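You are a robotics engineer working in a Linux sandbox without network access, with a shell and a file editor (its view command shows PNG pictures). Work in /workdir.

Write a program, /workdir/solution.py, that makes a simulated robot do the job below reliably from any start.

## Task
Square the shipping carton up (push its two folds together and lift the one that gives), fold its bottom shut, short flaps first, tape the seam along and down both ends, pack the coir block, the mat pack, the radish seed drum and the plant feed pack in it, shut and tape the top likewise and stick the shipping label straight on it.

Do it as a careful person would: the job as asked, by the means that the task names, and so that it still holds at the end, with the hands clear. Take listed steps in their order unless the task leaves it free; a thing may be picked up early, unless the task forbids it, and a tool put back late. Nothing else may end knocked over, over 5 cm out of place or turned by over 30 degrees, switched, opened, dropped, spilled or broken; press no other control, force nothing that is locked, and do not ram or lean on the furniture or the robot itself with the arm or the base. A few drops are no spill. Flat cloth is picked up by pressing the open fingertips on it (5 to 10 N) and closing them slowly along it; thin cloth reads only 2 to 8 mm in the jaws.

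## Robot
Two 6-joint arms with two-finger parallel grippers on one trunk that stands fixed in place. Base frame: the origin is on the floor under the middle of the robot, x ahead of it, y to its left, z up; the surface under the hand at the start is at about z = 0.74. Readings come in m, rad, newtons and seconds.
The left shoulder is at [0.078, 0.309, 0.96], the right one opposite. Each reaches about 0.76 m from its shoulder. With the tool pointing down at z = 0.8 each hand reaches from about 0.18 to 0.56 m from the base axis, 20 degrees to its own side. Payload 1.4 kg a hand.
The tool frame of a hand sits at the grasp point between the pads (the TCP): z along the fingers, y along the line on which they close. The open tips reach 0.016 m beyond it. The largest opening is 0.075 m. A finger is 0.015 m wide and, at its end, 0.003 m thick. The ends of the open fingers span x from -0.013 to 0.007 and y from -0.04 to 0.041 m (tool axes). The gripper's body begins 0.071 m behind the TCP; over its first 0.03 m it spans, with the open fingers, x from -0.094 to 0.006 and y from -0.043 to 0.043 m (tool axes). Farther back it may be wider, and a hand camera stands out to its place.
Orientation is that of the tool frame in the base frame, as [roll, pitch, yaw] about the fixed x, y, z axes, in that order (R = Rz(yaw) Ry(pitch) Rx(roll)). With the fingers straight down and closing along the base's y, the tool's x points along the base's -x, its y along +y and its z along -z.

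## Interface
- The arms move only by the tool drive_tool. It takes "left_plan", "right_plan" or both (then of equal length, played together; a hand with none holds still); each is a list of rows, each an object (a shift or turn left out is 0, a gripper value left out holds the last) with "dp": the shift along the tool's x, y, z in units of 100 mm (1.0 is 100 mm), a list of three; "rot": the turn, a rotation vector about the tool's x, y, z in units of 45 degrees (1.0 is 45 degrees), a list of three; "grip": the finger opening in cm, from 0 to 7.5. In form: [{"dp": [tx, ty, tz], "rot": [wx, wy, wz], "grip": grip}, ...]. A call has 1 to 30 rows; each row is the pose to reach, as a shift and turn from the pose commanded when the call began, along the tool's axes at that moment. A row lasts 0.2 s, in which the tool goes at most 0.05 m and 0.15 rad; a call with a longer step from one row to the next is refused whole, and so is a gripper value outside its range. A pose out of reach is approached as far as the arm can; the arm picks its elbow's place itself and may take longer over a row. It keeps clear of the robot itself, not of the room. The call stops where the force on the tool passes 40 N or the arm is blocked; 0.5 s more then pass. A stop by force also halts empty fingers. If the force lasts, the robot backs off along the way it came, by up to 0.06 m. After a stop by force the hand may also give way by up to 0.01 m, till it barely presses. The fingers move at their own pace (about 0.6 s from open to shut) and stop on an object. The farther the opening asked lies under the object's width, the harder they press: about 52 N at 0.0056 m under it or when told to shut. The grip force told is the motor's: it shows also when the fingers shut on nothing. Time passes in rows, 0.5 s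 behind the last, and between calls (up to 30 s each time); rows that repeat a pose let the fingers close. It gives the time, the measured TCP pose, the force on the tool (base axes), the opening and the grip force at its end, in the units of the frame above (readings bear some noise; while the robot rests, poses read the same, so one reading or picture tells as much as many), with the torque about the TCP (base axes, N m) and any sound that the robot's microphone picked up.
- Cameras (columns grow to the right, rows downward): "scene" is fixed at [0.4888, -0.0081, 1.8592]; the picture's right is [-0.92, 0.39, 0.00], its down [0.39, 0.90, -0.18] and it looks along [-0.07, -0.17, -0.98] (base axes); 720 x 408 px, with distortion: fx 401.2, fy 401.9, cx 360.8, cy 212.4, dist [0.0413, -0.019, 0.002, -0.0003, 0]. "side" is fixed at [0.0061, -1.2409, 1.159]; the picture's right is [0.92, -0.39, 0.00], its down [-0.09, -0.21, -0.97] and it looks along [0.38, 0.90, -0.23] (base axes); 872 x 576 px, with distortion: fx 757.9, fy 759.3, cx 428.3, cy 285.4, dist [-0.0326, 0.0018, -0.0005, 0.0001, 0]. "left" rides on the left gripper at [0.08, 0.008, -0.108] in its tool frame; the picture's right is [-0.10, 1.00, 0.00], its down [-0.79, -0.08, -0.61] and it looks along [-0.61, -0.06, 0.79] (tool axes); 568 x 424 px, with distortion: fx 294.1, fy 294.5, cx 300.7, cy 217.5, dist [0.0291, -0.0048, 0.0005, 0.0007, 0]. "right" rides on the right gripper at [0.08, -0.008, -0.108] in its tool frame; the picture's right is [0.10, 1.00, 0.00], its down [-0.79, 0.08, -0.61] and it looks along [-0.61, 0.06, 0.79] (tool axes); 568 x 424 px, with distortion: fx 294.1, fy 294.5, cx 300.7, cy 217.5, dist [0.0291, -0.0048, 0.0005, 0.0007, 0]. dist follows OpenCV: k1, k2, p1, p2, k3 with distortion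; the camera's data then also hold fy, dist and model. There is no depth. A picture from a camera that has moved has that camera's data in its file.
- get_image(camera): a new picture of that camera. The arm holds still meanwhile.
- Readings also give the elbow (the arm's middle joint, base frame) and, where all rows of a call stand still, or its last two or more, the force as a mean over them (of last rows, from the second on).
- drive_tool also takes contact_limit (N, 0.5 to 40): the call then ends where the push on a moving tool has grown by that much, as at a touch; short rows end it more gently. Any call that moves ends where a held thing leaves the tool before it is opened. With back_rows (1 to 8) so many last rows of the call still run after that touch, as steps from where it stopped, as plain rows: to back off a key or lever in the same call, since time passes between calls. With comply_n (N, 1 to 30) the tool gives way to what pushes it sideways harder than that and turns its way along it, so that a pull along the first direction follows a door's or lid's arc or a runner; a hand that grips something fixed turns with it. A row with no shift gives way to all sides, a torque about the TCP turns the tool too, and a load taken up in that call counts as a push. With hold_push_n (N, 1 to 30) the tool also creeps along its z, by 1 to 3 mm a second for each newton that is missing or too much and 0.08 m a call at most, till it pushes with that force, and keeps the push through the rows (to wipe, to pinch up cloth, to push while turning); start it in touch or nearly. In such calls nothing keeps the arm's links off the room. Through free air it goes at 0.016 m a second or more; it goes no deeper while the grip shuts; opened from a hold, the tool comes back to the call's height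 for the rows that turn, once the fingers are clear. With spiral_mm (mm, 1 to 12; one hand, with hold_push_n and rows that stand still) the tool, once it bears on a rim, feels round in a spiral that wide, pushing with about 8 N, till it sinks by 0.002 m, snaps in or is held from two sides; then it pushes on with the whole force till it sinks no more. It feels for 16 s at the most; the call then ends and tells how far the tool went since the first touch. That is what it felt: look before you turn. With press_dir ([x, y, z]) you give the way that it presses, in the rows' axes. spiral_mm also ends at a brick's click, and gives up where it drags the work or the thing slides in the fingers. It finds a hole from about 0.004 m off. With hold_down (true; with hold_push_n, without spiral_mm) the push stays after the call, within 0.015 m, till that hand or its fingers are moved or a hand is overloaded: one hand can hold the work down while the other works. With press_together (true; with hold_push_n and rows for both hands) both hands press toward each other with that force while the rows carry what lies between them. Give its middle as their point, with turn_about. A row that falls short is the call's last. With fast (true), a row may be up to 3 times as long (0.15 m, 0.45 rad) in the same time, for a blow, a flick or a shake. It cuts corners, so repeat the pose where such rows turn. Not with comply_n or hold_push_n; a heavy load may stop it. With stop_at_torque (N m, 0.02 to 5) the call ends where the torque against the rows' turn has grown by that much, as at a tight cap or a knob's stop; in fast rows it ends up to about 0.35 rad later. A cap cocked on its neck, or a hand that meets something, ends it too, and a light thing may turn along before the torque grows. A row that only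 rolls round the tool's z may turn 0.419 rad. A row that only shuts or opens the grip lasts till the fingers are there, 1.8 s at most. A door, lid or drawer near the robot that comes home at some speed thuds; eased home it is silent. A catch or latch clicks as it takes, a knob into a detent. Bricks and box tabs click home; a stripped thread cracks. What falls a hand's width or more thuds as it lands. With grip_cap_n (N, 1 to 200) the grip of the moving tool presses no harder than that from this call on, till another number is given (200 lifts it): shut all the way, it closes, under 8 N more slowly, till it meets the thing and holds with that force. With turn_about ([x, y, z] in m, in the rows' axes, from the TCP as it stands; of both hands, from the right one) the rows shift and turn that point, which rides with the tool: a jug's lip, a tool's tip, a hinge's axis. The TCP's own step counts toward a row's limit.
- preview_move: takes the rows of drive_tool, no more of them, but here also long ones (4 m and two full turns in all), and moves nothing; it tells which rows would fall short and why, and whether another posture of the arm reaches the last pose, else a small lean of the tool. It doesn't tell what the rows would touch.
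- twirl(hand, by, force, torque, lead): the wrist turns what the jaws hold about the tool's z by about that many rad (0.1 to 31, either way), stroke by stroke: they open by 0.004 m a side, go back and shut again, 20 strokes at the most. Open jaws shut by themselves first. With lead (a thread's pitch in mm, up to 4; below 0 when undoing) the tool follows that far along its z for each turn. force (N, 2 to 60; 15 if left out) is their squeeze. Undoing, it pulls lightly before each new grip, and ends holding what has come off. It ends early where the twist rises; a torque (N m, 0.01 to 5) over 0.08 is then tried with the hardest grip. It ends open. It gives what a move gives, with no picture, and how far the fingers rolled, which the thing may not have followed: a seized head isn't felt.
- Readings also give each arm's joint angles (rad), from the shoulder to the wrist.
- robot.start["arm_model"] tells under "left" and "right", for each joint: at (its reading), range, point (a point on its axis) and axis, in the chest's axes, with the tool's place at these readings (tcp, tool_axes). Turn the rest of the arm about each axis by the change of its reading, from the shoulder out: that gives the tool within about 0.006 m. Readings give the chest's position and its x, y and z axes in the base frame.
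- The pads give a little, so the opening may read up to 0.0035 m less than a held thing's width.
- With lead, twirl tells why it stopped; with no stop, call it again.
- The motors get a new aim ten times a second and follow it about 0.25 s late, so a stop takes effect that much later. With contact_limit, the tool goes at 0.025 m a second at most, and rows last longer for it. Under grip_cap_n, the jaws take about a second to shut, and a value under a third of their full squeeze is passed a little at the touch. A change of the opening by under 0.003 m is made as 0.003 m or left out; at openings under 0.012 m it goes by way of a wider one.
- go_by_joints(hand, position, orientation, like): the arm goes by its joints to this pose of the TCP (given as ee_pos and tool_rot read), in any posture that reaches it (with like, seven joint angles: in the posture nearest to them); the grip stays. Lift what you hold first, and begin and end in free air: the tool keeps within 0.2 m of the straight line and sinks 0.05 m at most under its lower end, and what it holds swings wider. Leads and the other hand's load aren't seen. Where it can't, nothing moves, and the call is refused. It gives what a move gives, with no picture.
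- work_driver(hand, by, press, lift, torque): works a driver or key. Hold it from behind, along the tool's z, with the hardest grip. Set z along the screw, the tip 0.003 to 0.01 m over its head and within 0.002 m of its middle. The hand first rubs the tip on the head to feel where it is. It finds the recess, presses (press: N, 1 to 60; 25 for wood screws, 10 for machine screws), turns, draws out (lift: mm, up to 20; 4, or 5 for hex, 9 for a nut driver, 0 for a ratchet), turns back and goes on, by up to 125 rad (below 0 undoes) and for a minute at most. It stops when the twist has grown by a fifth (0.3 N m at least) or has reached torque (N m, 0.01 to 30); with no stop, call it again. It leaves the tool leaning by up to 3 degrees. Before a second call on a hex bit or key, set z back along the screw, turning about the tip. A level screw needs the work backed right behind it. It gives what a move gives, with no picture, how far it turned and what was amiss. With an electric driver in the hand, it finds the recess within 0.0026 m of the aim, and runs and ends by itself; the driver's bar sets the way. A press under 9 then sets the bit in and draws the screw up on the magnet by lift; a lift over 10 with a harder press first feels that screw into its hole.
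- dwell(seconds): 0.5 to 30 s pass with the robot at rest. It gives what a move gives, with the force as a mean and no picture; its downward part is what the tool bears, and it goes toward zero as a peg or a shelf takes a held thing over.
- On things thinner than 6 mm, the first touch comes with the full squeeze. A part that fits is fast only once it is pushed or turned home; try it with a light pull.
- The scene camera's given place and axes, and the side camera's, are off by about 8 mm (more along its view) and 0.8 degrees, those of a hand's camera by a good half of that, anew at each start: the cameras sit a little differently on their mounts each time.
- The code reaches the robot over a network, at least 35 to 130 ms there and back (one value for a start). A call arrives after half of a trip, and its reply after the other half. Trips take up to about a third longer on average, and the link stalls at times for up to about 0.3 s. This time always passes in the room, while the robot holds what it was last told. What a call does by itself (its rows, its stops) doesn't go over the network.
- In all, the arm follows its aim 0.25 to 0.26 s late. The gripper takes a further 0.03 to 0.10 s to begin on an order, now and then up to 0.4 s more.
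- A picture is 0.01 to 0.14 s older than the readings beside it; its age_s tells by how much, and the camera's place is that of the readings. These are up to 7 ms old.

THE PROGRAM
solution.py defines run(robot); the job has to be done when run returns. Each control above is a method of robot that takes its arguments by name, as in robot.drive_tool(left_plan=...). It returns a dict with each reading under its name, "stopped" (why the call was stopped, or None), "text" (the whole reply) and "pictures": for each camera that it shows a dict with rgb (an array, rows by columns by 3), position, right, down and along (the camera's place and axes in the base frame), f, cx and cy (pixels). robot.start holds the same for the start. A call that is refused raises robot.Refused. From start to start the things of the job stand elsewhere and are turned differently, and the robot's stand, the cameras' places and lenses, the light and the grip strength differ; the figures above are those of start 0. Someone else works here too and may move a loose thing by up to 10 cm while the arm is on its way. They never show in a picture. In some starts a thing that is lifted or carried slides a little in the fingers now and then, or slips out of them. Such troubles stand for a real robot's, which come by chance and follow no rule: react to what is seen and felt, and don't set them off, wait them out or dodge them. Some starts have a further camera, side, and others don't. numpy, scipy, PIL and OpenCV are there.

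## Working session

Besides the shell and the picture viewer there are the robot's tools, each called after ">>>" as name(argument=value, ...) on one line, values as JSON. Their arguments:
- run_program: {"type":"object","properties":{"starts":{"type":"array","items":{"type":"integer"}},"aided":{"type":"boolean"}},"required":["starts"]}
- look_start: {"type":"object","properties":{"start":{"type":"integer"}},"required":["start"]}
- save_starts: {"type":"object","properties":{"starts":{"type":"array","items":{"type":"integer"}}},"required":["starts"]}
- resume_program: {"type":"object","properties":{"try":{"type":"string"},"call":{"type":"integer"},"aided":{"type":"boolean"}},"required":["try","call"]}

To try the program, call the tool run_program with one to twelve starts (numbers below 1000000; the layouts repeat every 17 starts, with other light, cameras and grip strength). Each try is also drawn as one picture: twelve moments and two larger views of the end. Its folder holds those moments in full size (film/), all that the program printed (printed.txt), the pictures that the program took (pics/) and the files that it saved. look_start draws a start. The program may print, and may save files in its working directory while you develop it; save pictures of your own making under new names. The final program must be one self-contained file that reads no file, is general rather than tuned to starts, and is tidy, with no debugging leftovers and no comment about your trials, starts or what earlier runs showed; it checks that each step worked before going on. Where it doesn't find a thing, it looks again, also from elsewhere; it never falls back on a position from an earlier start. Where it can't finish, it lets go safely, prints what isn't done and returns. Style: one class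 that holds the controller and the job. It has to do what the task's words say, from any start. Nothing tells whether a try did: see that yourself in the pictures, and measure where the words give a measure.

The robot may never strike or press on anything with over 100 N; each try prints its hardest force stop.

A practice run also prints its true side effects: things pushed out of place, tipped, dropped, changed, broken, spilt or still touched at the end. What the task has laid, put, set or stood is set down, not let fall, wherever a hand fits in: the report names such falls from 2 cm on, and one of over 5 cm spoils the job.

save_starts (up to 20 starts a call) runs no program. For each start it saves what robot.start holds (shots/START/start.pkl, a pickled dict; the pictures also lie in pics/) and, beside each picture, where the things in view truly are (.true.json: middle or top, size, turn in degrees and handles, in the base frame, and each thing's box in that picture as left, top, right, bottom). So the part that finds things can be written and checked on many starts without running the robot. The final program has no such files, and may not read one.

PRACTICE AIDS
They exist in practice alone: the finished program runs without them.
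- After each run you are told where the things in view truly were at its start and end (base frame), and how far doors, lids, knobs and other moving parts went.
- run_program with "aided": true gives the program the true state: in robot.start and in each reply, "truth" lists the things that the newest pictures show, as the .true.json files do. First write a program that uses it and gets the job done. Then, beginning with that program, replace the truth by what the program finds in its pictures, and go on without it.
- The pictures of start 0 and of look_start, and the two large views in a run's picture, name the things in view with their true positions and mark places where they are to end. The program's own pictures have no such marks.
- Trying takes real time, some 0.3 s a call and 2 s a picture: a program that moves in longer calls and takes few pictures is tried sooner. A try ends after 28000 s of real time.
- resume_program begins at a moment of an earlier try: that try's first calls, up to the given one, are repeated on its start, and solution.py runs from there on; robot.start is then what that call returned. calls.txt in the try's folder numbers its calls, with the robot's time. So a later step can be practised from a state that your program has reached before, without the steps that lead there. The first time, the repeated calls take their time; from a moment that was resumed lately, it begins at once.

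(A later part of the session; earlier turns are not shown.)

View /workdir/v/a.png

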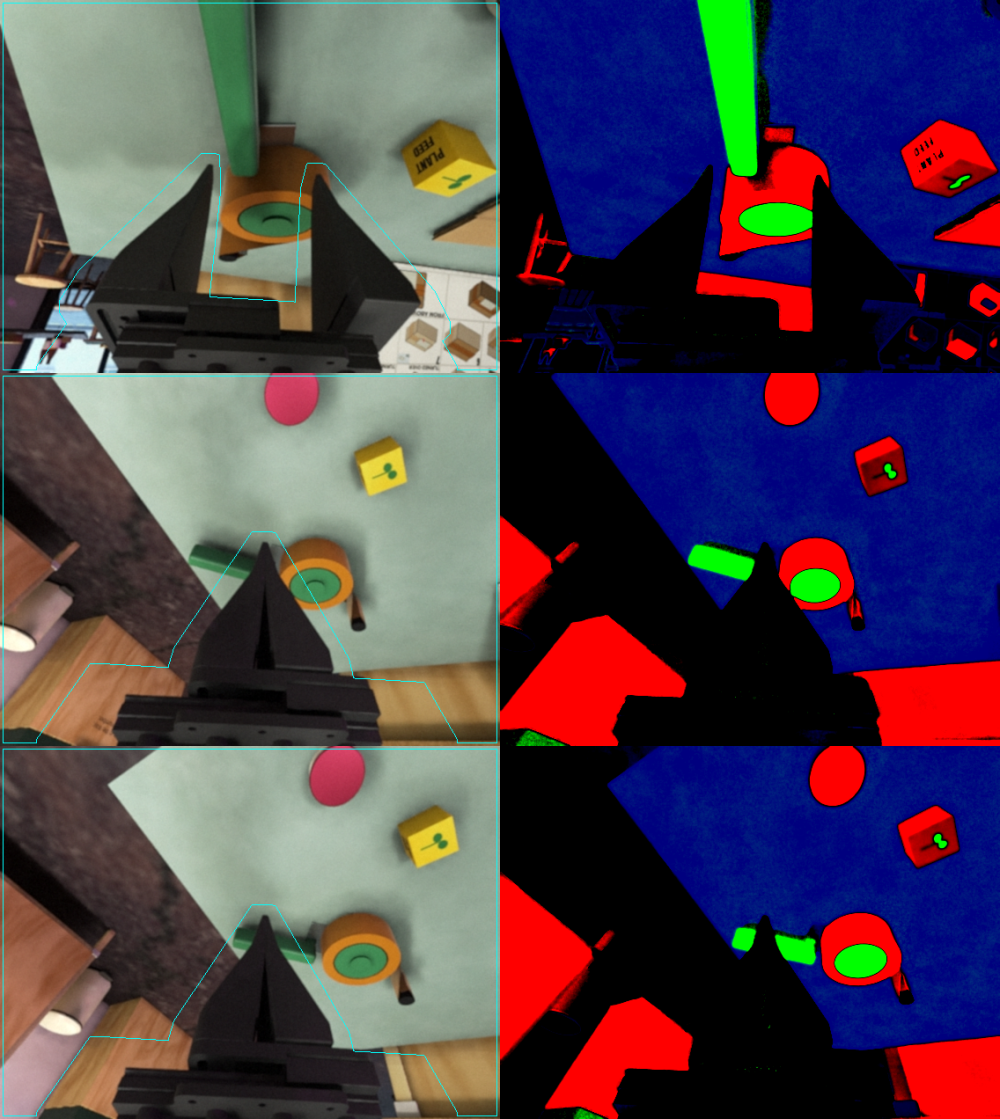

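```bash
cd /workdir; export OMP_NUM_THREADS=1; grep "spot tabl" runs/106_start75/log.txt runs/103_start58/log.txt runs/097_start41/log.txt; grep -n "^TABLE" src/*.py; for d in runs/09[789]_* runs/10[36]_*; do n=${d##*start}; echo "$((n%17)) $n $(grep 'spot tabl' $d/log.txt | tail -1 | cut -c13-50)"; done | sort -n | tr -s ' ' | tr '\n' ';'; cat src/40_look.py
```

```text
runs/106_start75/log.txt:   spot tabl 0.64/0.6 at 555,83 -1
runs/106_start75/log.txt:   spot tabl 0.65/0.5 at 550,105 -0
runs/103_start58/log.txt:   spot tabl 0.80/0.7 at 564,-71 -0
runs/103_start58/log.txt:   spot tabl 0.79/0.7 at 551,-63 -0
runs/097_start41/log.txt:   spot tabl 0.63/0.6 at 471,-79 -39
runs/097_start41/log.txt:   spot tabl 0.65/0.4 at 553,-65 -1
src/10_shapes.py:15:TABLE, LABEL, FEEDER = vec(0.7, 1.2), vec(0.114, 0.076), vec(0.118, 0.12, 0.075)
0 34 0.68/0.5 at 595,-145 2;0 51 0.71/0.5 at 592,-137 2;0 68 0.80/0.7 at 594,-134 2;0 85 0.86/0.7 at 591,-138 1;1 103 0.84/0.8 at 668,39 14;1 120 0.69/0.5 at 670,37 14;1 18 0.70/0.5 at 666,43 14;1 35 0.63/0.4 at 499,-444 -31;1 52 0.77/0.6 at 666,43 14;1 69 0.81/0.7 at 670,45 14;1 86 0.74/0.6 at 670,43 14;2 36 0.69/0.5 at 538,-59 5;2 53 0.83/0.7 at 535,-57 6;2 70 0.77/0.6 at 533,-64 6;3 37 0.80/0.6 at 534,-50 10;3 54 0.81/0.7 at 536,-50 10;3 71 0.75/0.6 at 537,-54 10;4 38 0.70/0.5 at 624,-229 -9;4 55 0.79/0.7 at 622,-225 -10;4 72 0.88/0.8 at 622,-229 -10;5 56 0.73/0.5 at 583,-80 -2;5 73 0.82/0.7 at 579,-78 -2;6 108 0.65/0.4 at 579,28 10;6 125 0.85/0.8 at 578,30 9;6 40 0.76/0.6 at 693,-56 9;6 40 0.76/0.6 at 693,-56 9;6 57 0.83/0.7 at 687,-51 10;6 74 0.84/0.7 at 691,-50 9;6 91 0.81/0.7 at 687,-52 10;7 41 0.65/0.4 at 553,-65 -1;7 58 0.79/0.7 at 551,-63 -0;7 75 0.65/0.5 at 550,105 -0;8 59 0.63/0.4 at 469,269 32;8 76 0.81/0.7 at 482,275 30;9 60 0.87/0.8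 at 650,151 14;9 77 0.88/0.8 at 649,151 14;10 44 0.79/0.7 at 588,43 7;10 61 0.87/0.8 at 589,43 7;10 78 0.63/0.4 at 590,35 7;11 62 0.76/0.6 at 653,-266 -12;11 79 0.78/0.6 at 650,-264 -12;12 63 0.89/0.8 at 591,-79 1;12 80 0.88/0.8 at 590,-85 1;13 47 0.80/0.7 at 555,-31 -5;13 64 0.86/0.8 at 554,-30 -5;13 81 0.80/0.7 at 549,-32 -5;14 48 0.86/0.8 at 516,-72 -7;14 65 0.82/0.7 at 521,-78 -7;14 82 0.86/0.7 at 518,-72 -7;15 100 0.87/0.8 at 665,118 11;15 117 0.85/0.8 at 664,115 11;15 66 0.85/0.8 at 662,122 10;15 66 0.85/0.8 at 663,122 11;15 83 0.75/0.6 at 551,-385 -34;15 83 0.75/0.6 at 551,-385 -34;16 50 0.84/0.8 at 586,20 5;16 67 0.62/0.4 at 588,24 5;16 84 0.82/0.7 at 585,23 5;
    # ------------------------------------------------------------ looking

    def look(self, camera):
        if camera in SIDE:
            self.wait(0.5)
        return self.view(camera, self.robot.get_image(camera=camera)["pictures"][camera])

    def view(self, camera, picture):
        """A picture with its camera's data and a mask of the pixels that the robot does not hide."""
        view = Record(camera=camera, maps={}, rgb=np.ascontiguousarray(picture["rgb"], np.uint8),
                      K=vec((picture["f"], 0, picture["cx"]), (0, picture.get("fy", picture["f"]), picture["cy"]), Z),
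                      dist=np.array(picture.get("dist", np.zeros(5)), float), p=np.array(picture["position"], float),
                      R=spin(unspin(np.column_stack([picture["right"], picture["down"], picture["along"]]))))
        view.given = view.p, view.R
        if camera in SIDE:
            if camera not in self.lenses:
                p, R = self.read_pose(camera)
                self.lenses[camera] = changed(view, rgb=view.rgb[..., 0] * 0, p=R.T @ (view.p - p), R=R.T @ view.R)
            R = view.R @ self.lenses[camera].R.T
            view.q = inverse(view.p - R @ self.lenses[camera].p, R, camera)[0]
        self.locate(view)
        hidden = np.zeros(view.rgb.shape[:2], np.uint8)
        if camera in SIDE:
            p, R = true_forward(view.q, camera, self.arms[camera].error)
            for part in gripper_outline(self.gap(camera)):
                cv2.fillConvexPoly(hidden, cv2.convexHull(project(view, p + part @ R.T).astype(np.int32)), 1)
            hidden = cv2.dilate(hidden, np.ones((15, 15) if self.mounts[camera].any() else (35, 35), np.uint8))
        for hand in set(SIDE) - {camera}:
            balls = self.balls(hand, self.joints(hand), self.gap(hand))
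            for pixel, depth, radius in zip(project(view, balls[:, :3]), (balls[:, :3] - view.p) @ view.R[:, 2], balls[:, 3]):
                if depth > 0.06:
                    cv2.circle(hidden, pixel.astype(int).tolist(), int(view.K[0, 0] * (radius + 0.01) / depth), 1, -1)
        view.open = np.float32(np.pad(1 - hidden[3:-3, 3:-3], 3) * (nearness(view, ROBOT_BODY[:1]) == 0))
        return changed(view, nearness=0 * view.open, tints=relative_tints(view, self.table_z), warmth=warmth(view.rgb))

    def locate(self, view, error=None, mount=None):
        """Sets a view's camera where the calibration says that it is."""
        mount = self.mounts[view.camera] if mount is None else mount
        p, R = view.given
        if view.camera in SIDE:
            lens = self.lenses[view.camera]
            p, R = true_forward(view.q, view.camera, self.arms[view.camera].error if error is None else error)
            p, R = p + R @ lens.p, R @ lens.R
        view.p, view.R = p + R @ mount[:3], R @ spin(mount[3:])
        return view

    def survey_poses(self, hand, count):
        """Varied postures from which a hand's camera sees the flat carton; the first shows the most of it."""
        carton, lens, random = self.things["carton"], self.lenses[hand], np.random.default_rng(1)
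        yaw, tilt, roll, distance, along, across = random.uniform((-180, 0, -180, 0.17, -0.1, -0.06),
                                                                  (180, 50, 180, 0.42, 0.1, 0.06), (6000, 6)).T
        sight = rot(Z, yaw) @ rot(Y, -tilt) @ DOWN @ rot(Z, roll)
        R = sight @ rot(Y, 22)
        p = carton.p + np.c_[along, across] @ carton.R.T[:2] - distance[:, None] * sight[..., 2] - R @ lens.p
        q, room = true_inverse(p, R, hand, self.arms[hand].error)
        rim = vec(*[(a, b, 0) for a in (-0.18, 0.18) for b in (-0.1, 0, 0.1)],
                  *[(a, b, 0) for b in (-0.125, 0.125) for a in (-0.14, 0, 0.14)]) @ carton.R.T + carton.p
        column, row = np.moveaxis(project(lens, (rim - p[:, None]) @ R) - lens.K[:2, 2], -1, 0)
        seen = (np.abs(column + 15) < 250) & (row > -190) & (row < np.minimum(np.abs(column + 15) * 1.5 - 80, 90))
        keep = np.flatnonzero((room > 0.15) & (seen.reshape(-1, 4, 3).any(2).sum(1) >= 3))[:700]
        keep = keep[self.clearance(hand, self.balls(hand, q[keep], 0)) > 0.055]
        if len(keep) < count:
            raise Trouble("the carton cannot be looked at")
        chosen = [keep[np.argmax(seen[keep].sum(1) - tilt[keep] / 30 - np.abs(q[keep, 5]))]]
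        apart = norm((q[:, None][keep] - q[keep]) * vec(2, 2, 2, 1.2, 1.2, 0.8))
        while len(chosen) < count:
            chosen.append(keep[apart[np.searchsorted(keep, chosen)].min(0).argmax()])
        tour = [chosen.pop(0)]
        while chosen:
            chosen.sort(key=lambda k: np.abs(q[k] - q[tour[-1]]).max())
            tour.append(chosen.pop(0))
        return [Way(p[k], R[k], 0.0) for k in tour]

    def calibrate(self, views, loose=0.03):
        """Fits the errors of arms and cameras, the table's height and the flat carton's place to its outline."""
        carton, table_z = self.things["carton"], self.table_z
        plates = list(carton_plates(carton).values())
        arm_spread = np.r_[vec(1, 1, 1, 4, 2, 2) * DEG, [0.005] * 3, [0.6 * DEG] * 3, 0.08]
        usual = vec(0, 0.5, 1.8, 0.84, 1.57, 0)
        mount_spread = np.r_[[0.004] * 3, [0.4 * DEG] * 3]
        spread = np.r_[arm_spread, arm_spread, mount_spread, mount_spread, 2 * mount_spread, [loose] * 3, 3 * loose]

        def adopt(x):
            for hand, error in zip(SIDE, x[:26].reshape(2, 13).copy()):
                error[6:9] += forward(usual, hand)[0] - true_forward(usual, hand, error * (np.arange(13) // 3 != 2))[0]
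                self.arms[hand].error = error
            self.mounts = dict(zip(self.mounts, x[26:44].reshape(3, 6)))
            self.table_z = table_z + x[46]
            self.things["carton"] = changed(carton, p=carton.p + x[44:47], R=spin(x[47] * Z) @ carton.R)
            for view in views:
                self.locate(view)
            return self.things["carton"]

        def misses(x):
            now = adopt(x)
            return np.concatenate([((project(view, now.p + points @ now.R.T) - found) * normal).sum(1)
                                   for view, points, found, normal in matches])

        x = np.zeros(len(spread))
        for reach in (80, 60, 40, 25, 12, 6, 4, 3):
            now, matches = adopt(x), []
            boxes = placed(plates, now.p, now.R)
            for view in views:
                which, local, normal = outline(view, boxes)
                pixels = project(view, spots(boxes, which, local))
                offset, fall = find_steps(view, pixels, normal, reach if view.camera in SIDE else min(reach, 10))
                good = fall > 0.2
                matches.append((view, spots(plates, which, local)[good], (pixels + offset[:, None] * normal)[good], normal[good]))
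            x = improve(misses, x, spread, reach / 4, 0.15)
        return np.mean(np.abs(misses(x)) < 1.5)

    def aim_camera(self, hand, point, sight, distance):
        """Turns a hand's camera on a point, along about that line of sight."""
        random = np.random.default_rng(self.seed)
        off = random.normal(0, 1, (3000, 3)) * random.uniform(0, 0.4, (3000, 1))
        line, far = unit(unit(sight) + off), random.uniform(0.85, 1.5, 3000)
        R = leaning(heading(line), np.arccos(-line[:, 2]) / DEG, heading(line) + random.normal(0, 50, 3000)) @ rot(Y, 26)
        p = point - (distance * far)[:, None] * line - R @ self.lenses[hand].p
        cost = (norm(off) / 0.3) ** 2 + (3 * far - 3) ** 2 + 0.5 * np.abs(inverse(p, R, hand)[0][:, 5])
        self.travel(**{hand: self.rate(hand, p[:, None], R[:, None], 0.0, cost, ample=0.06)[0].ways[0]._replace(grip=0.0)})
```

```bash
cd /workdir && wc -l src/*.py
```

```text
   218 src/00_geometry.py
    85 src/10_shapes.py
   135 src/20_vision.py
   164 src/25_looks.py
   354 src/30_control.py
   122 src/40_look.py
   216 src/50_find.py
   305 src/60_carton.py
   201 src/70_tape.py
   214 src/75_goods.py
    97 src/78_label.py
   184 src/80_job.py
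     4 src/90_run.py
  2299 total
```

```bash
cd /workdir && cat src/50_find.py src/80_job.py
```

```text
    # ------------------------------------------------------------ finding the things

    def spot(self, name, views, reach=None, leeway=0.0):
        """Looks for a thing in pictures, anywhere or within reach of where it last was. Gives the best match and notes it, if it is sure."""
        known = self.things.get(name)
        others = [box for other, thing in (self.things | self.packed).items() if name not in (other, "carton") for box in solid(thing)]
        views = [changed(view, nearness=nearness(view, others)) for view in views]

        def allowed(p):
            on_table = self.inside_table(p) > -0.02 if self.table and name not in ("table", "leaflet") else p[:, 0] > 0
            return on_table & (norm(p - known.p) < reach) if reach else on_table

        def match(size, looks, doubt=0.0):
            best = search(views, looks, self.table_z + {"gun": 0.029, "carton": 0.006}.get(name, 0),
                          allowed, range(-60, 61, 8) if name in ("table", "leaflet") else range(0, 360, 15))
            return changed(best, kind=name, size=size, score=best.score - doubt, angle=2, flaps={})

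        tipped = fallen_looks(name) if name in GOODS and name in self.fallen else []
        found = max([match(GOODS.get(name), LOOKS[name])] + [match(*way, 0.1) for way in tipped], key=lambda best: best.score)
        found.sure = found.score > SURE[name] and found.seen > (0.2 if name in ("table", "leaflet") else 0.7)
        log('   spot', self.tell_spot(name, found, found.sure))
        if found.sure and name == "table":
            self.table = found
        elif found.sure and not (leeway and norm(found.p - known.p) < leeway + 0.15 * (1 - found.seen)):
            self.things[name] = found
        return found

    def spot_best(self, name, *sets, **options):
        return any(self.spot(name, views, **options).sure for views in sets)

    def hunt(self, name):
        """Looks for a thing from above, and with the hands' cameras at whatever is like it and all over the table."""
        self.stow(*SIDE)
        views, seen = [self.look("scene")], []
        guess = self.things[name].p if name in self.things else vec(0.4, {"gun": -0.5, "feeder": 0.4}.get(name, 0), self.table_z)
        unseen = sorted((vec(*arm_foot(hand)[:2], self.table_z) + far * rot(Z, side * azimuth)[:, 0] for (hand, side), (far, azimuth)
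                         in product(SIDE.items(), ((0.4, -40), (0.6, -20), (0.3, 0), (0.55, 15), (0.42, 40), (0.38, 70)))),
                        key=lambda point: -norm(point - guess)) + [guess]
        while unseen:
            found = self.spot(name, views if self.mounts["scene"].any() else views[-1:])
            checked = any(norm(found.p - point) < 0.1 for point in seen)
            if found.sure and (checked or name not in GOODS):
                return
            seen.append(found.p if seen and found.score > 0.55 and not checked else unseen.pop())
            hand = self.nearer_hand(seen[-1])
            with suppress(Trouble):
                self.stow(OTHER[hand])
                self.aim_camera(hand, seen[-1], -Z if self.in_carton(seen[-1]) else seen[-1] - arm_foot(hand) - 0.5 * Z, 0.38)
                views.append(self.look(hand))
        self.fallen.add(name)
        raise Trouble(f"the {name} is nowhere to be seen")

    def in_carton(self, point):
        return bool(self.taped) and all(np.abs((point - self.lid().p) @ self.lid().R)[:2] < (LENGTH / 2, WIDTH / 2))

    @staticmethod
    def nearer_hand(point):
        return "left" if point[1] > 0 else "right"

    def reach_to(self, point):
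        return norm((point - arm_foot(self.nearer_hand(point)))[:2])

    def survey(self):
        """Finds everything on the table, and calibrates arms and cameras on the flat carton."""
        self.stow(*SIDE)
        views = [self.first_view, self.look("scene")]
        for name in LOOKS:
            self.spot(name, views)
        if "carton" not in self.things:
            self.hunt("carton")
        for hand in SIDE:
            for way in self.survey_poses(hand, 12):
                with suppress(Trouble):
                    self.travel(**{hand: way})
                    views.append(self.look(hand))
            self.stow(hand)
        for _ in range(2):
            self.orient_flat_carton(views)
            fit = self.calibrate(views)
        log('   calibrated', fit)
        if fit < 0.6:
            raise Trouble("the pictures of the flat carton do not agree")
        missing = [name for name in LOOKS if name != "carton" and not self.spot_best(name, views[:2], views)]
        for name in missing:
            self.things.pop(name, None)
            self.hunt(name)

    def orient_flat_carton(self, views):
        """The slit between the upper flaps lies off the middle, away from the fold that gives."""
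        carton = self.things["carton"]
        slits = vec(*product(np.linspace(0.02, 0.04, 21), (-0.11, -0.09, -0.07, 0.07, 0.09, 0.11), (0.005,))).reshape(21, 6, 3)
        depth = np.zeros(2)
        for view, k in product(views, (0, 1)):
            pixels = project(view, carton.p + slits @ (carton.R @ rot(Z, 180 * k)).T)
            if sample(view.open, pixels).all() and (view.camera == "scene" or self.mounts[view.camera].any()):
                light = sample(view.tints[..., 0], pixels).mean(1)
                depth[k] += np.median(light) - light.min()
        log('   slit', depth)
        self.things["carton"] = changed(carton, R=carton.R @ rot(Z, 180 * (depth[0] > depth[1])))

    def fit_carton(self, views, guess, reaches):
        """Fits the carton's place, squareness and loose flaps to its outline. Its score is the share of the outline that shows."""
        loose = [(wall, end) for wall in WALLS for end in (-1, 1) if end not in self.taped and guess.angle > 5]
        spread = np.r_[0.03, 0.03, 0.002, 15, 0.5 if self.taped or guess.angle < 5 else 15, [6] * len(loose)]
        others = [box for name, thing in self.things.items() if name != "carton" for box in solid(thing)]

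        def model(x):
            carton = changed(guess, R=rot(Z, x[3]) @ guess.R, angle=guess.angle + x[4])
            low = min(plate.centre @ carton.R[2] - np.abs(carton.R[2] @ plate.axes) @ plate.half
                      for key, plate in carton_plates(carton).items() if key in WALLS or key in loose and abs(carton.R[2, 1]) > 0.5)
            carton.p = vec(*guess.p[:2], self.table_z - low + CARD * (bool(self.taped) and carton.R[2, 1] > 0.5)) + x[:3]
            carton.flaps = guess.flaps | {key: guess.flaps.get(key, 0) + turn for key, turn in zip(loose, x[5:])}
            return carton, placed(carton_plates(carton).values(), carton.p, carton.R)

        def misses(x):
            boxes = model(x)[1]
            return np.concatenate([((project(view, spots(boxes, which, local)) - found) * normal).sum(1)
                                   for view, which, local, found, normal in matches])

        x = np.zeros(len(spread))
        for reach in reaches:
            boxes, matches, count = model(x)[1], [], 1
            for view in views:
                which, local, normal = outline(view, boxes)
                points = spots(boxes, which, local)
                pixels = project(view, points)
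                offset, fall = find_steps(view, pixels, normal, reach if view.camera in SIDE else max(reach / 2.5, 3))
                shown = ~behind(view.p, points, others) & (sample(view.open, pixels + vec(-5, 0, 5)[:, None, None] * normal).min(0) > 0.5)
                good, count = shown & (fall > 0.18), count + shown.sum()
                matches.append((view, which[good], local[good], (pixels + offset[:, None] * normal)[good], normal[good]))
            x = improve(misses, x, spread, reach / 4, 0.15)
        return changed(model(x)[0], score=np.sum(np.abs(misses(x)) < 2) / count, count=count)

    def scan_flap(self, views, carton, key):
        """The angle at which the free edges of a flap show, if that is clearly another than the one assumed."""
        others = placed([plate for other, plate in carton_plates(carton).items() if other != key], carton.p, carton.R)
        places = np.vstack([np.linspace((-0.9, 1, 0), (0.9, 1, 0), 16), *[np.linspace((side, -0.2, 0), (side, 0.9, 0), 6) for side in (-1, 1)]])
        assumed, angles, scores = carton.flaps[key], np.arange(-60, 96, 2), []
        for angle in angles:
            flap = placed([carton_plates(changed(carton, flaps={key: angle}))[key]], carton.p, carton.R)[0]
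            points, along = flap.centre + places * (1, key[1], 1) * flap.half @ flap.axes.T, flap.axes.T[[0] * 16 + [1] * 12]
            weights = [sample(view.open, project(view, points)) * ~behind(view.p, points, others) for view in views]
            scores.append((np.sum(np.multiply(weights, [edginess(view, points, along) for view in views])) + 4) / (np.sum(weights) + 12))
        needed = max(np.max(scores, where=np.abs(angles - assumed) < 7, initial=0) + 0.12, 0.71 if assumed > 75 else 0.57)
        return angles[np.argmax(scores)] if max(scores) > needed else assumed

    def find_carton(self, views, before):
        """Finds the carton as the last step should have left it or, failing that, as it may be instead."""
        expected, reaches = self.things["carton"], (24, 14, 8, 5, 3)

        def anywhere(guess):
            points = np.vstack([lattice(plate._replace(half=plate.half * (0.93, 0.93, 0)), 3)[::3] for plate in carton_plates(guess).values()])
            found = search(views, [("card", points @ guess.R.T)], guess.p[2], lambda p: norm(p - guess.p) < (0.2 if best.score > 0.3 else 0.35), range(-90, 90, 10))
            return self.fit_carton(views, changed(guess, p=found.p, R=found.R @ guess.R) if found.score else guess, reaches)

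        best = self.fit_carton(views, expected, reaches)
        if best.score < 0.75:
            guesses = [expected, before]
            if abs(expected.R[2, 2]) > 0.5:
                guesses += [changed(expected, angle=angle, p=vec(*expected.p[:2], self.table_z + CARD + WIDTH / 2 * sin(angle))) for angle in (20, 40, 60)]
            fits = [best, self.fit_carton(views, before, reaches), *map(anywhere, guesses)]
            if max(fit.score for fit in fits) < 0.65:
                fits += [self.fit_carton(views, changed(guess, p=guess.p + vec(x, y, 0)), (50, 35, *reaches))
                         for guess, x, y in product((expected, before), *[(-0.06, 0, 0.06)] * 2)]
            log('   guesses', [round(fit.score, 2) for fit in fits[:7]], max(fit.score for fit in fits))
            best = max(fits, key=lambda fit: fit.score + 0.03 * (fit is fits[0]))
        end = round(best.R[2, 1])
        if end and end not in self.taped:
            flaps = best.flaps | {(wall, end): self.scan_flap(views, best, (wall, end)) for wall in WALLS}
            best = best if flaps == best.flaps else self.fit_carton(views, changed(best, flaps=flaps), reaches[2:])
        log('   carton', self.tell_carton(best))
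        if best.score < 0.45:
            raise Trouble("the carton is not to be made out")
        self.things["carton"] = best

    def watch(self, hand):
        self.aim_camera(hand, self.things["carton"].p, vec(0.4, -0.65 * SIDE[hand], -0.65), 0.36)

    def observe(self, before):
        """Looks at the carton from both sides and from above, and finds the loose things anew."""
        for hand in sorted(SIDE, key=lambda hand: self.aim(hand).p[2]):
            self.watch(hand)
        views = [self.look(camera) for camera in self.mounts]
        self.find_carton(views, before)
        for name in ("gun", *GOODS):
            if name in self.things:
                near = [view for view in views[:-1] if norm(view.p - self.things[name].p) < 0.5]
                self.spot_best(name, views[-1:], near + views[-1:], reach=0.16, leeway=0.025)
        if self.peeled:
            self.label = self.find_label(views)

    def confirm(self, name, *hands):
        """Just before hands meet a thing, looks whether it is still there."""
        known = self.things[name]
        if self.rehearsal:
            return known
        views = [self.look(camera) for camera in (*hands, "scene")]
        if name == "carton":
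            found = self.fit_carton(views, known, (10, 5, 3))
            log('   confirm', self.tell_carton(found))
            if found.count > 40 and (found.score < 0.35 or norm(found.p - known.p) > 0.01):
                raise Trouble("the carton has moved")
            return known
        found = trace(views[0], known) if name in GOODS else None
        log('   confirm', found and self.tell_spot(name, changed(found, seen=1), found.score > 0.85))
        if found and found.score > 0.85:
            self.things[name] = found
        elif not self.spot(name, views, 0.16).sure:
            self.tries[name] += 1
            if self.tries[name] % 2:
                self.missed = name
                raise Trouble(f"the {name} is not where it was")
        elif norm(self.things[name].p - known.p) > 0.02 or np.any(self.things[name].size != known.size):
            raise Trouble(f"the {name} has moved")
        return self.things[name]

    # ------------------------------------------------------------ the job

    def squaring_steps(self, goal):
        for _ in range(2):
            if not np.allclose(np.c_[goal.p, goal.R], np.c_[self.things["carton"].p, self.things["carton"].R], atol=0.005):
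                self.lay_out(goal)
        if goal.angle < 68:
            self.square_up()
        self.carry_carton(-1, self.work.spot, -90)

    def closing_steps(self, work):
        self.note("carton", Record(kind="carton", angle=88, flaps={}, p=vec(*work.spot, self.table_z + HEIGHT / 2 + FLAP), R=rot(Z, -90) @ rot(X, -90)))
        for end in (-1, 1):
            self.fold_flaps()
            self.carry_carton(end, work.spot, work.yaw)
            if norm(self.things["carton"].p[:2] - work.spot) > 0.01:
                raise Trouble("the carton cannot be turned there")
            self.fold_flaps()
            self.stow("right")
            self.bear_gun(WORKING_GRASP)
            self.hold_flaps()
            self.tape_seam()
            self.unload("right")
            if end < 0:
                self.tumble(work)
                self.tumble(work)
                self.carry_carton(1, work.spot, -90)
        gun = self.things["gun"]
        gaps = [box_distance(gun.p + GUN_BALLS[:, :3] @ gun.R.T, box) - GUN_BALLS[:, 3] for box in solid(self.things["carton"])]
        self.rehearsal.gap = min(self.rehearsal.gap, np.min(gaps) - 0.015)

    def plan_work(self):
        """Chooses where and how turned the carton is to be closed, by going through the steps in thought."""
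        choices = sorted(product((0.425, 0.41, 0.44), np.arange(-0.21, 0.1, 0.03), (0, -5, 5)),
                         key=lambda c: abs(c[0] - 0.425) + abs(c[1] + 0.025) + abs(c[2]) / 250)
        self.zones["work"] = best = cheapest(lambda work: self.rehearse(Packer.closing_steps, work),
                                             [Record(spot=vec(x, y), yaw=np.clip(-21 + 100 * y, -36, -22) + turn) for x, y, turn in choices], 1.7)
        self.work = best.choice
        log('   work', self.work.spot, self.work.yaw, best.cost, best.room, best.gap, best.apart, best.why)

    def plan_squaring(self):
        """Chooses where to square the carton: where it lies if that will do, else as near there as may be."""
        carton = self.things["carton"]

        def effort(goal):
            return norm(goal.p - carton.p) / 0.2 + abs(wrap(heading(goal.R[:, 0]) - heading(carton.R[:, 0]))) / 60

        goals = [changed(carton, p=vec(x, side * y, carton.p[2]), R=rot(Z, side * yaw))
                 for x, y, yaw, side in product((0.34, 0.37, 0.4, 0.43, 0.46), np.arange(0, 0.3, 0.04), range(80, 121, 10), (-1, 1))]
        goals = [goal for goal in goals if all(self.inside_table(goal.p + np.outer((-0.22, 0, 0.22), goal.R[:, 0])) > (0.03, 0.07, 0.03))]
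        goals = [carton] + sorted((goal for goal in goals if effort(goal) > 0.2), key=effort)[:200]
        bonus = 1.5 * self.tries["sliding the carton"] + 5 * (carton.angle > 5)
        self.zones["squaring"] = best = cheapest(lambda goal: self.rehearse(Packer.squaring_steps, goal, effort(goal) / 2 or -bonus), goals, 1)
        log('   squaring', best.choice.p, heading(best.choice.R[:, 0]), effort(best.choice), best.cost, best.room, best.gap, best.apart, best.why)
        return best.choice

    def tape(self):
        """Presses the long flaps down and tapes the seam."""
        self.take_gun(WORKING_GRASP)
        self.hold_flaps()
        if self.tape_seam():
            self.taped.add(self.lid().end)
        self.stow("left", outward=20)
        self.put_down("right", self.arms["right"].load.thing)

    def next_step(self):
        """What has to be done now, going by what was last seen: its name, the method and its arguments."""
        carton, gun, end = self.things["carton"], self.things["gun"], 1 if self.taped else -1
        part = "top" if end > 0 else "bottom"

        def angles(walls):
            return [carton.flaps.get((wall, end), 0) for wall in walls]

        def folded(walls):
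            return min(angles(walls)) > (35 if walls is LONG else 66)

        if len(self.taped) < 2:
            self.zones.pop("squaring", None)
            lying = abs(carton.R[2, 2]) > 0.5 and not self.taped
            goal = self.plan_squaring() if lying else carton
            parking = self.plan_parking()
            for name in self.in_the_way():
                if push := self.plan_push(name):
                    return f"pushing the {name} nearer", self.push_nearer, name, push
                return f"moving the {name} aside", self.relocate, name
            if parking is not gun:
                return "laying the tape gun ready", self.shift_gun, parking
            if goal is not carton:
                return "sliding the carton", self.lay_out, goal
            if lying and carton.angle < 68:
                return "squaring the carton", self.square_up, self.tries["squaring the carton"] % 3 != 1
            if end * carton.R[2, 1] < 0.5 and abs(carton.R[2, 2]) < 0.5:
                task = f"tipping the carton onto its {'end' if abs(carton.R[2, 1]) > 0.5 else 'bottom'}"
                return task, self.tumble, self.work, 90, (0, 4, -4, 7, -7)[self.tries[task] % 5]
            yaw = self.work.yaw if folded(SHORT) else -90
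            astray = norm(carton.p[:2] - self.work.spot) / 0.012 + abs(wrap(heading(carton.R[:, 0]) - yaw, 180)) / 6
            if folded(LONG) and astray > (4 if self.tries[f"taping the {part}"] < 2 else 1.5) and self.tries["setting the carton straight"] < 2:
                return "setting the carton straight", self.tumble, self.work, 0
            if end * carton.R[2, 1] < 0.5 or astray > (2.5 if folded(SHORT) and not folded(LONG) else 4):
                return f"standing the carton {part} up at {yaw:.0f} degrees", self.carry_carton, end, self.work.spot, yaw
            if max(angles(LONG)) > 7 + 2 * self.tries[f"opening the {part}"] and min(angles(SHORT)) < 15:
                return f"opening the {part}", self.spread_flaps
            for name in SLOTS:
                if name in self.things and self.in_carton(self.things[name].p):
                    self.packed[name] = self.things.pop(name)
                if name in self.things and end > 0:
                    self.zones.clear()
                    return f"packing the {name}", self.lay_flat if self.things[name].size[2] > 0.07 else self.pack, name
            if not folded(LONG):
                return f"folding the {part}'s {'long' if folded(SHORT) else 'short'} flaps", self.fold_flaps
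            return f"taping the {part}", self.tape
        if norm(gun.p - self.gun_home.p) > 0.02 or gun.R[:, 0] @ self.gun_home.R[:, 0] < cos(8):
            return "putting the tape gun back", self.shift_gun, self.gun_home
        if not self.label:
            return "sticking the label on", self.stick_label
        return None

    def recover(self):
        """After a step has gone wrong: puts back what is still held, lets go of the carton and backs away."""
        for hand, arm in sorted(self.arms.items(), key=lambda item: not item[1].load):
            pose = self.pose(hand)
            if arm.load and self.gap(hand) < arm.load.width - 0.012:
                self.missed = arm.load.thing.kind
                self.fallen.add(self.missed)
                self.release(hand, changed(arm.load.thing, p=vec(*pose.p[:2], arm.load.thing.p[2])), 0.03)
            with suppress(Trouble):
                self.move(0.06, **{one: self.pose(one) for one in ([hand] if arm.load else SIDE)})
                if not arm.load:
                    self.unload(hand)
                    self.set_grip(hand, max(self.gap(hand), 0.015))
                self.move(0.06, **{hand: self.raised(hand, pose, 0.085 if 0.1 < pose.p[2] - self.table_z < 0.25 else 0.04)})
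            if not arm.in_step:
                self.resync(hand)
            if arm.load:
                self.put_down(hand, arm.load.thing)
        self.stow(*sorted(SIDE, key=lambda hand: -self.aim(hand).p[2]), outward=20)

    def do_job(self):
        try:
            self.persist("surveying the table", self.survey)
            self.mark('cal')
            self.plan_work()
            self.work_on()
            print("The carton is packed, taped and labelled.")
        except Exception as trouble:
            left = {"the bottom": -1 not in self.taped, **{f"packing the {name}": name not in self.packed for name in GOODS},
                    "the top": 1 not in self.taped, "the label": not self.label}
            print(f"Stopped, because {trouble}. Not done: {', '.join(filter(left.get, left))}.")
            log('EXC', trouble, self.where(trouble))
        self.attempt("clearing the hands", self.stow, *SIDE)

    def persist(self, task, *step):
        if not any(self.attempt(task, *step) for _ in range(3)):
            raise Trouble(f"{task} does not work")

    def attempt(self, task, method, *arguments):
        """Does one step; tells whether it went through without trouble."""
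        try:
            method(*arguments)
            return True
        except Exception as trouble:
            print(f"While {task}: {trouble}.")
            log('TROUBLE', trouble if isinstance(trouble, Trouble) else 'BUG ' + repr(trouble), self.where(trouble))
        for _ in range(3):
            self.seed += 1
            with suppress(Trouble):
                self.recover()
                break
        return False

    def work_on(self):
        while step := self.next_step():
            task, before = step[0], self.things["carton"]
            self.tries[task] += 1
            if self.tries[task] > 15:
                raise Trouble(f"{task} does not work")
            log('>>', task)
            self.attempt(*step)
            self.persist("looking at the carton", self.observe, before)
            if self.missed:
                self.persist(f"looking for the {self.missed}", self.hunt, self.missed)
                self.missed = None
            self.mark(task)
```

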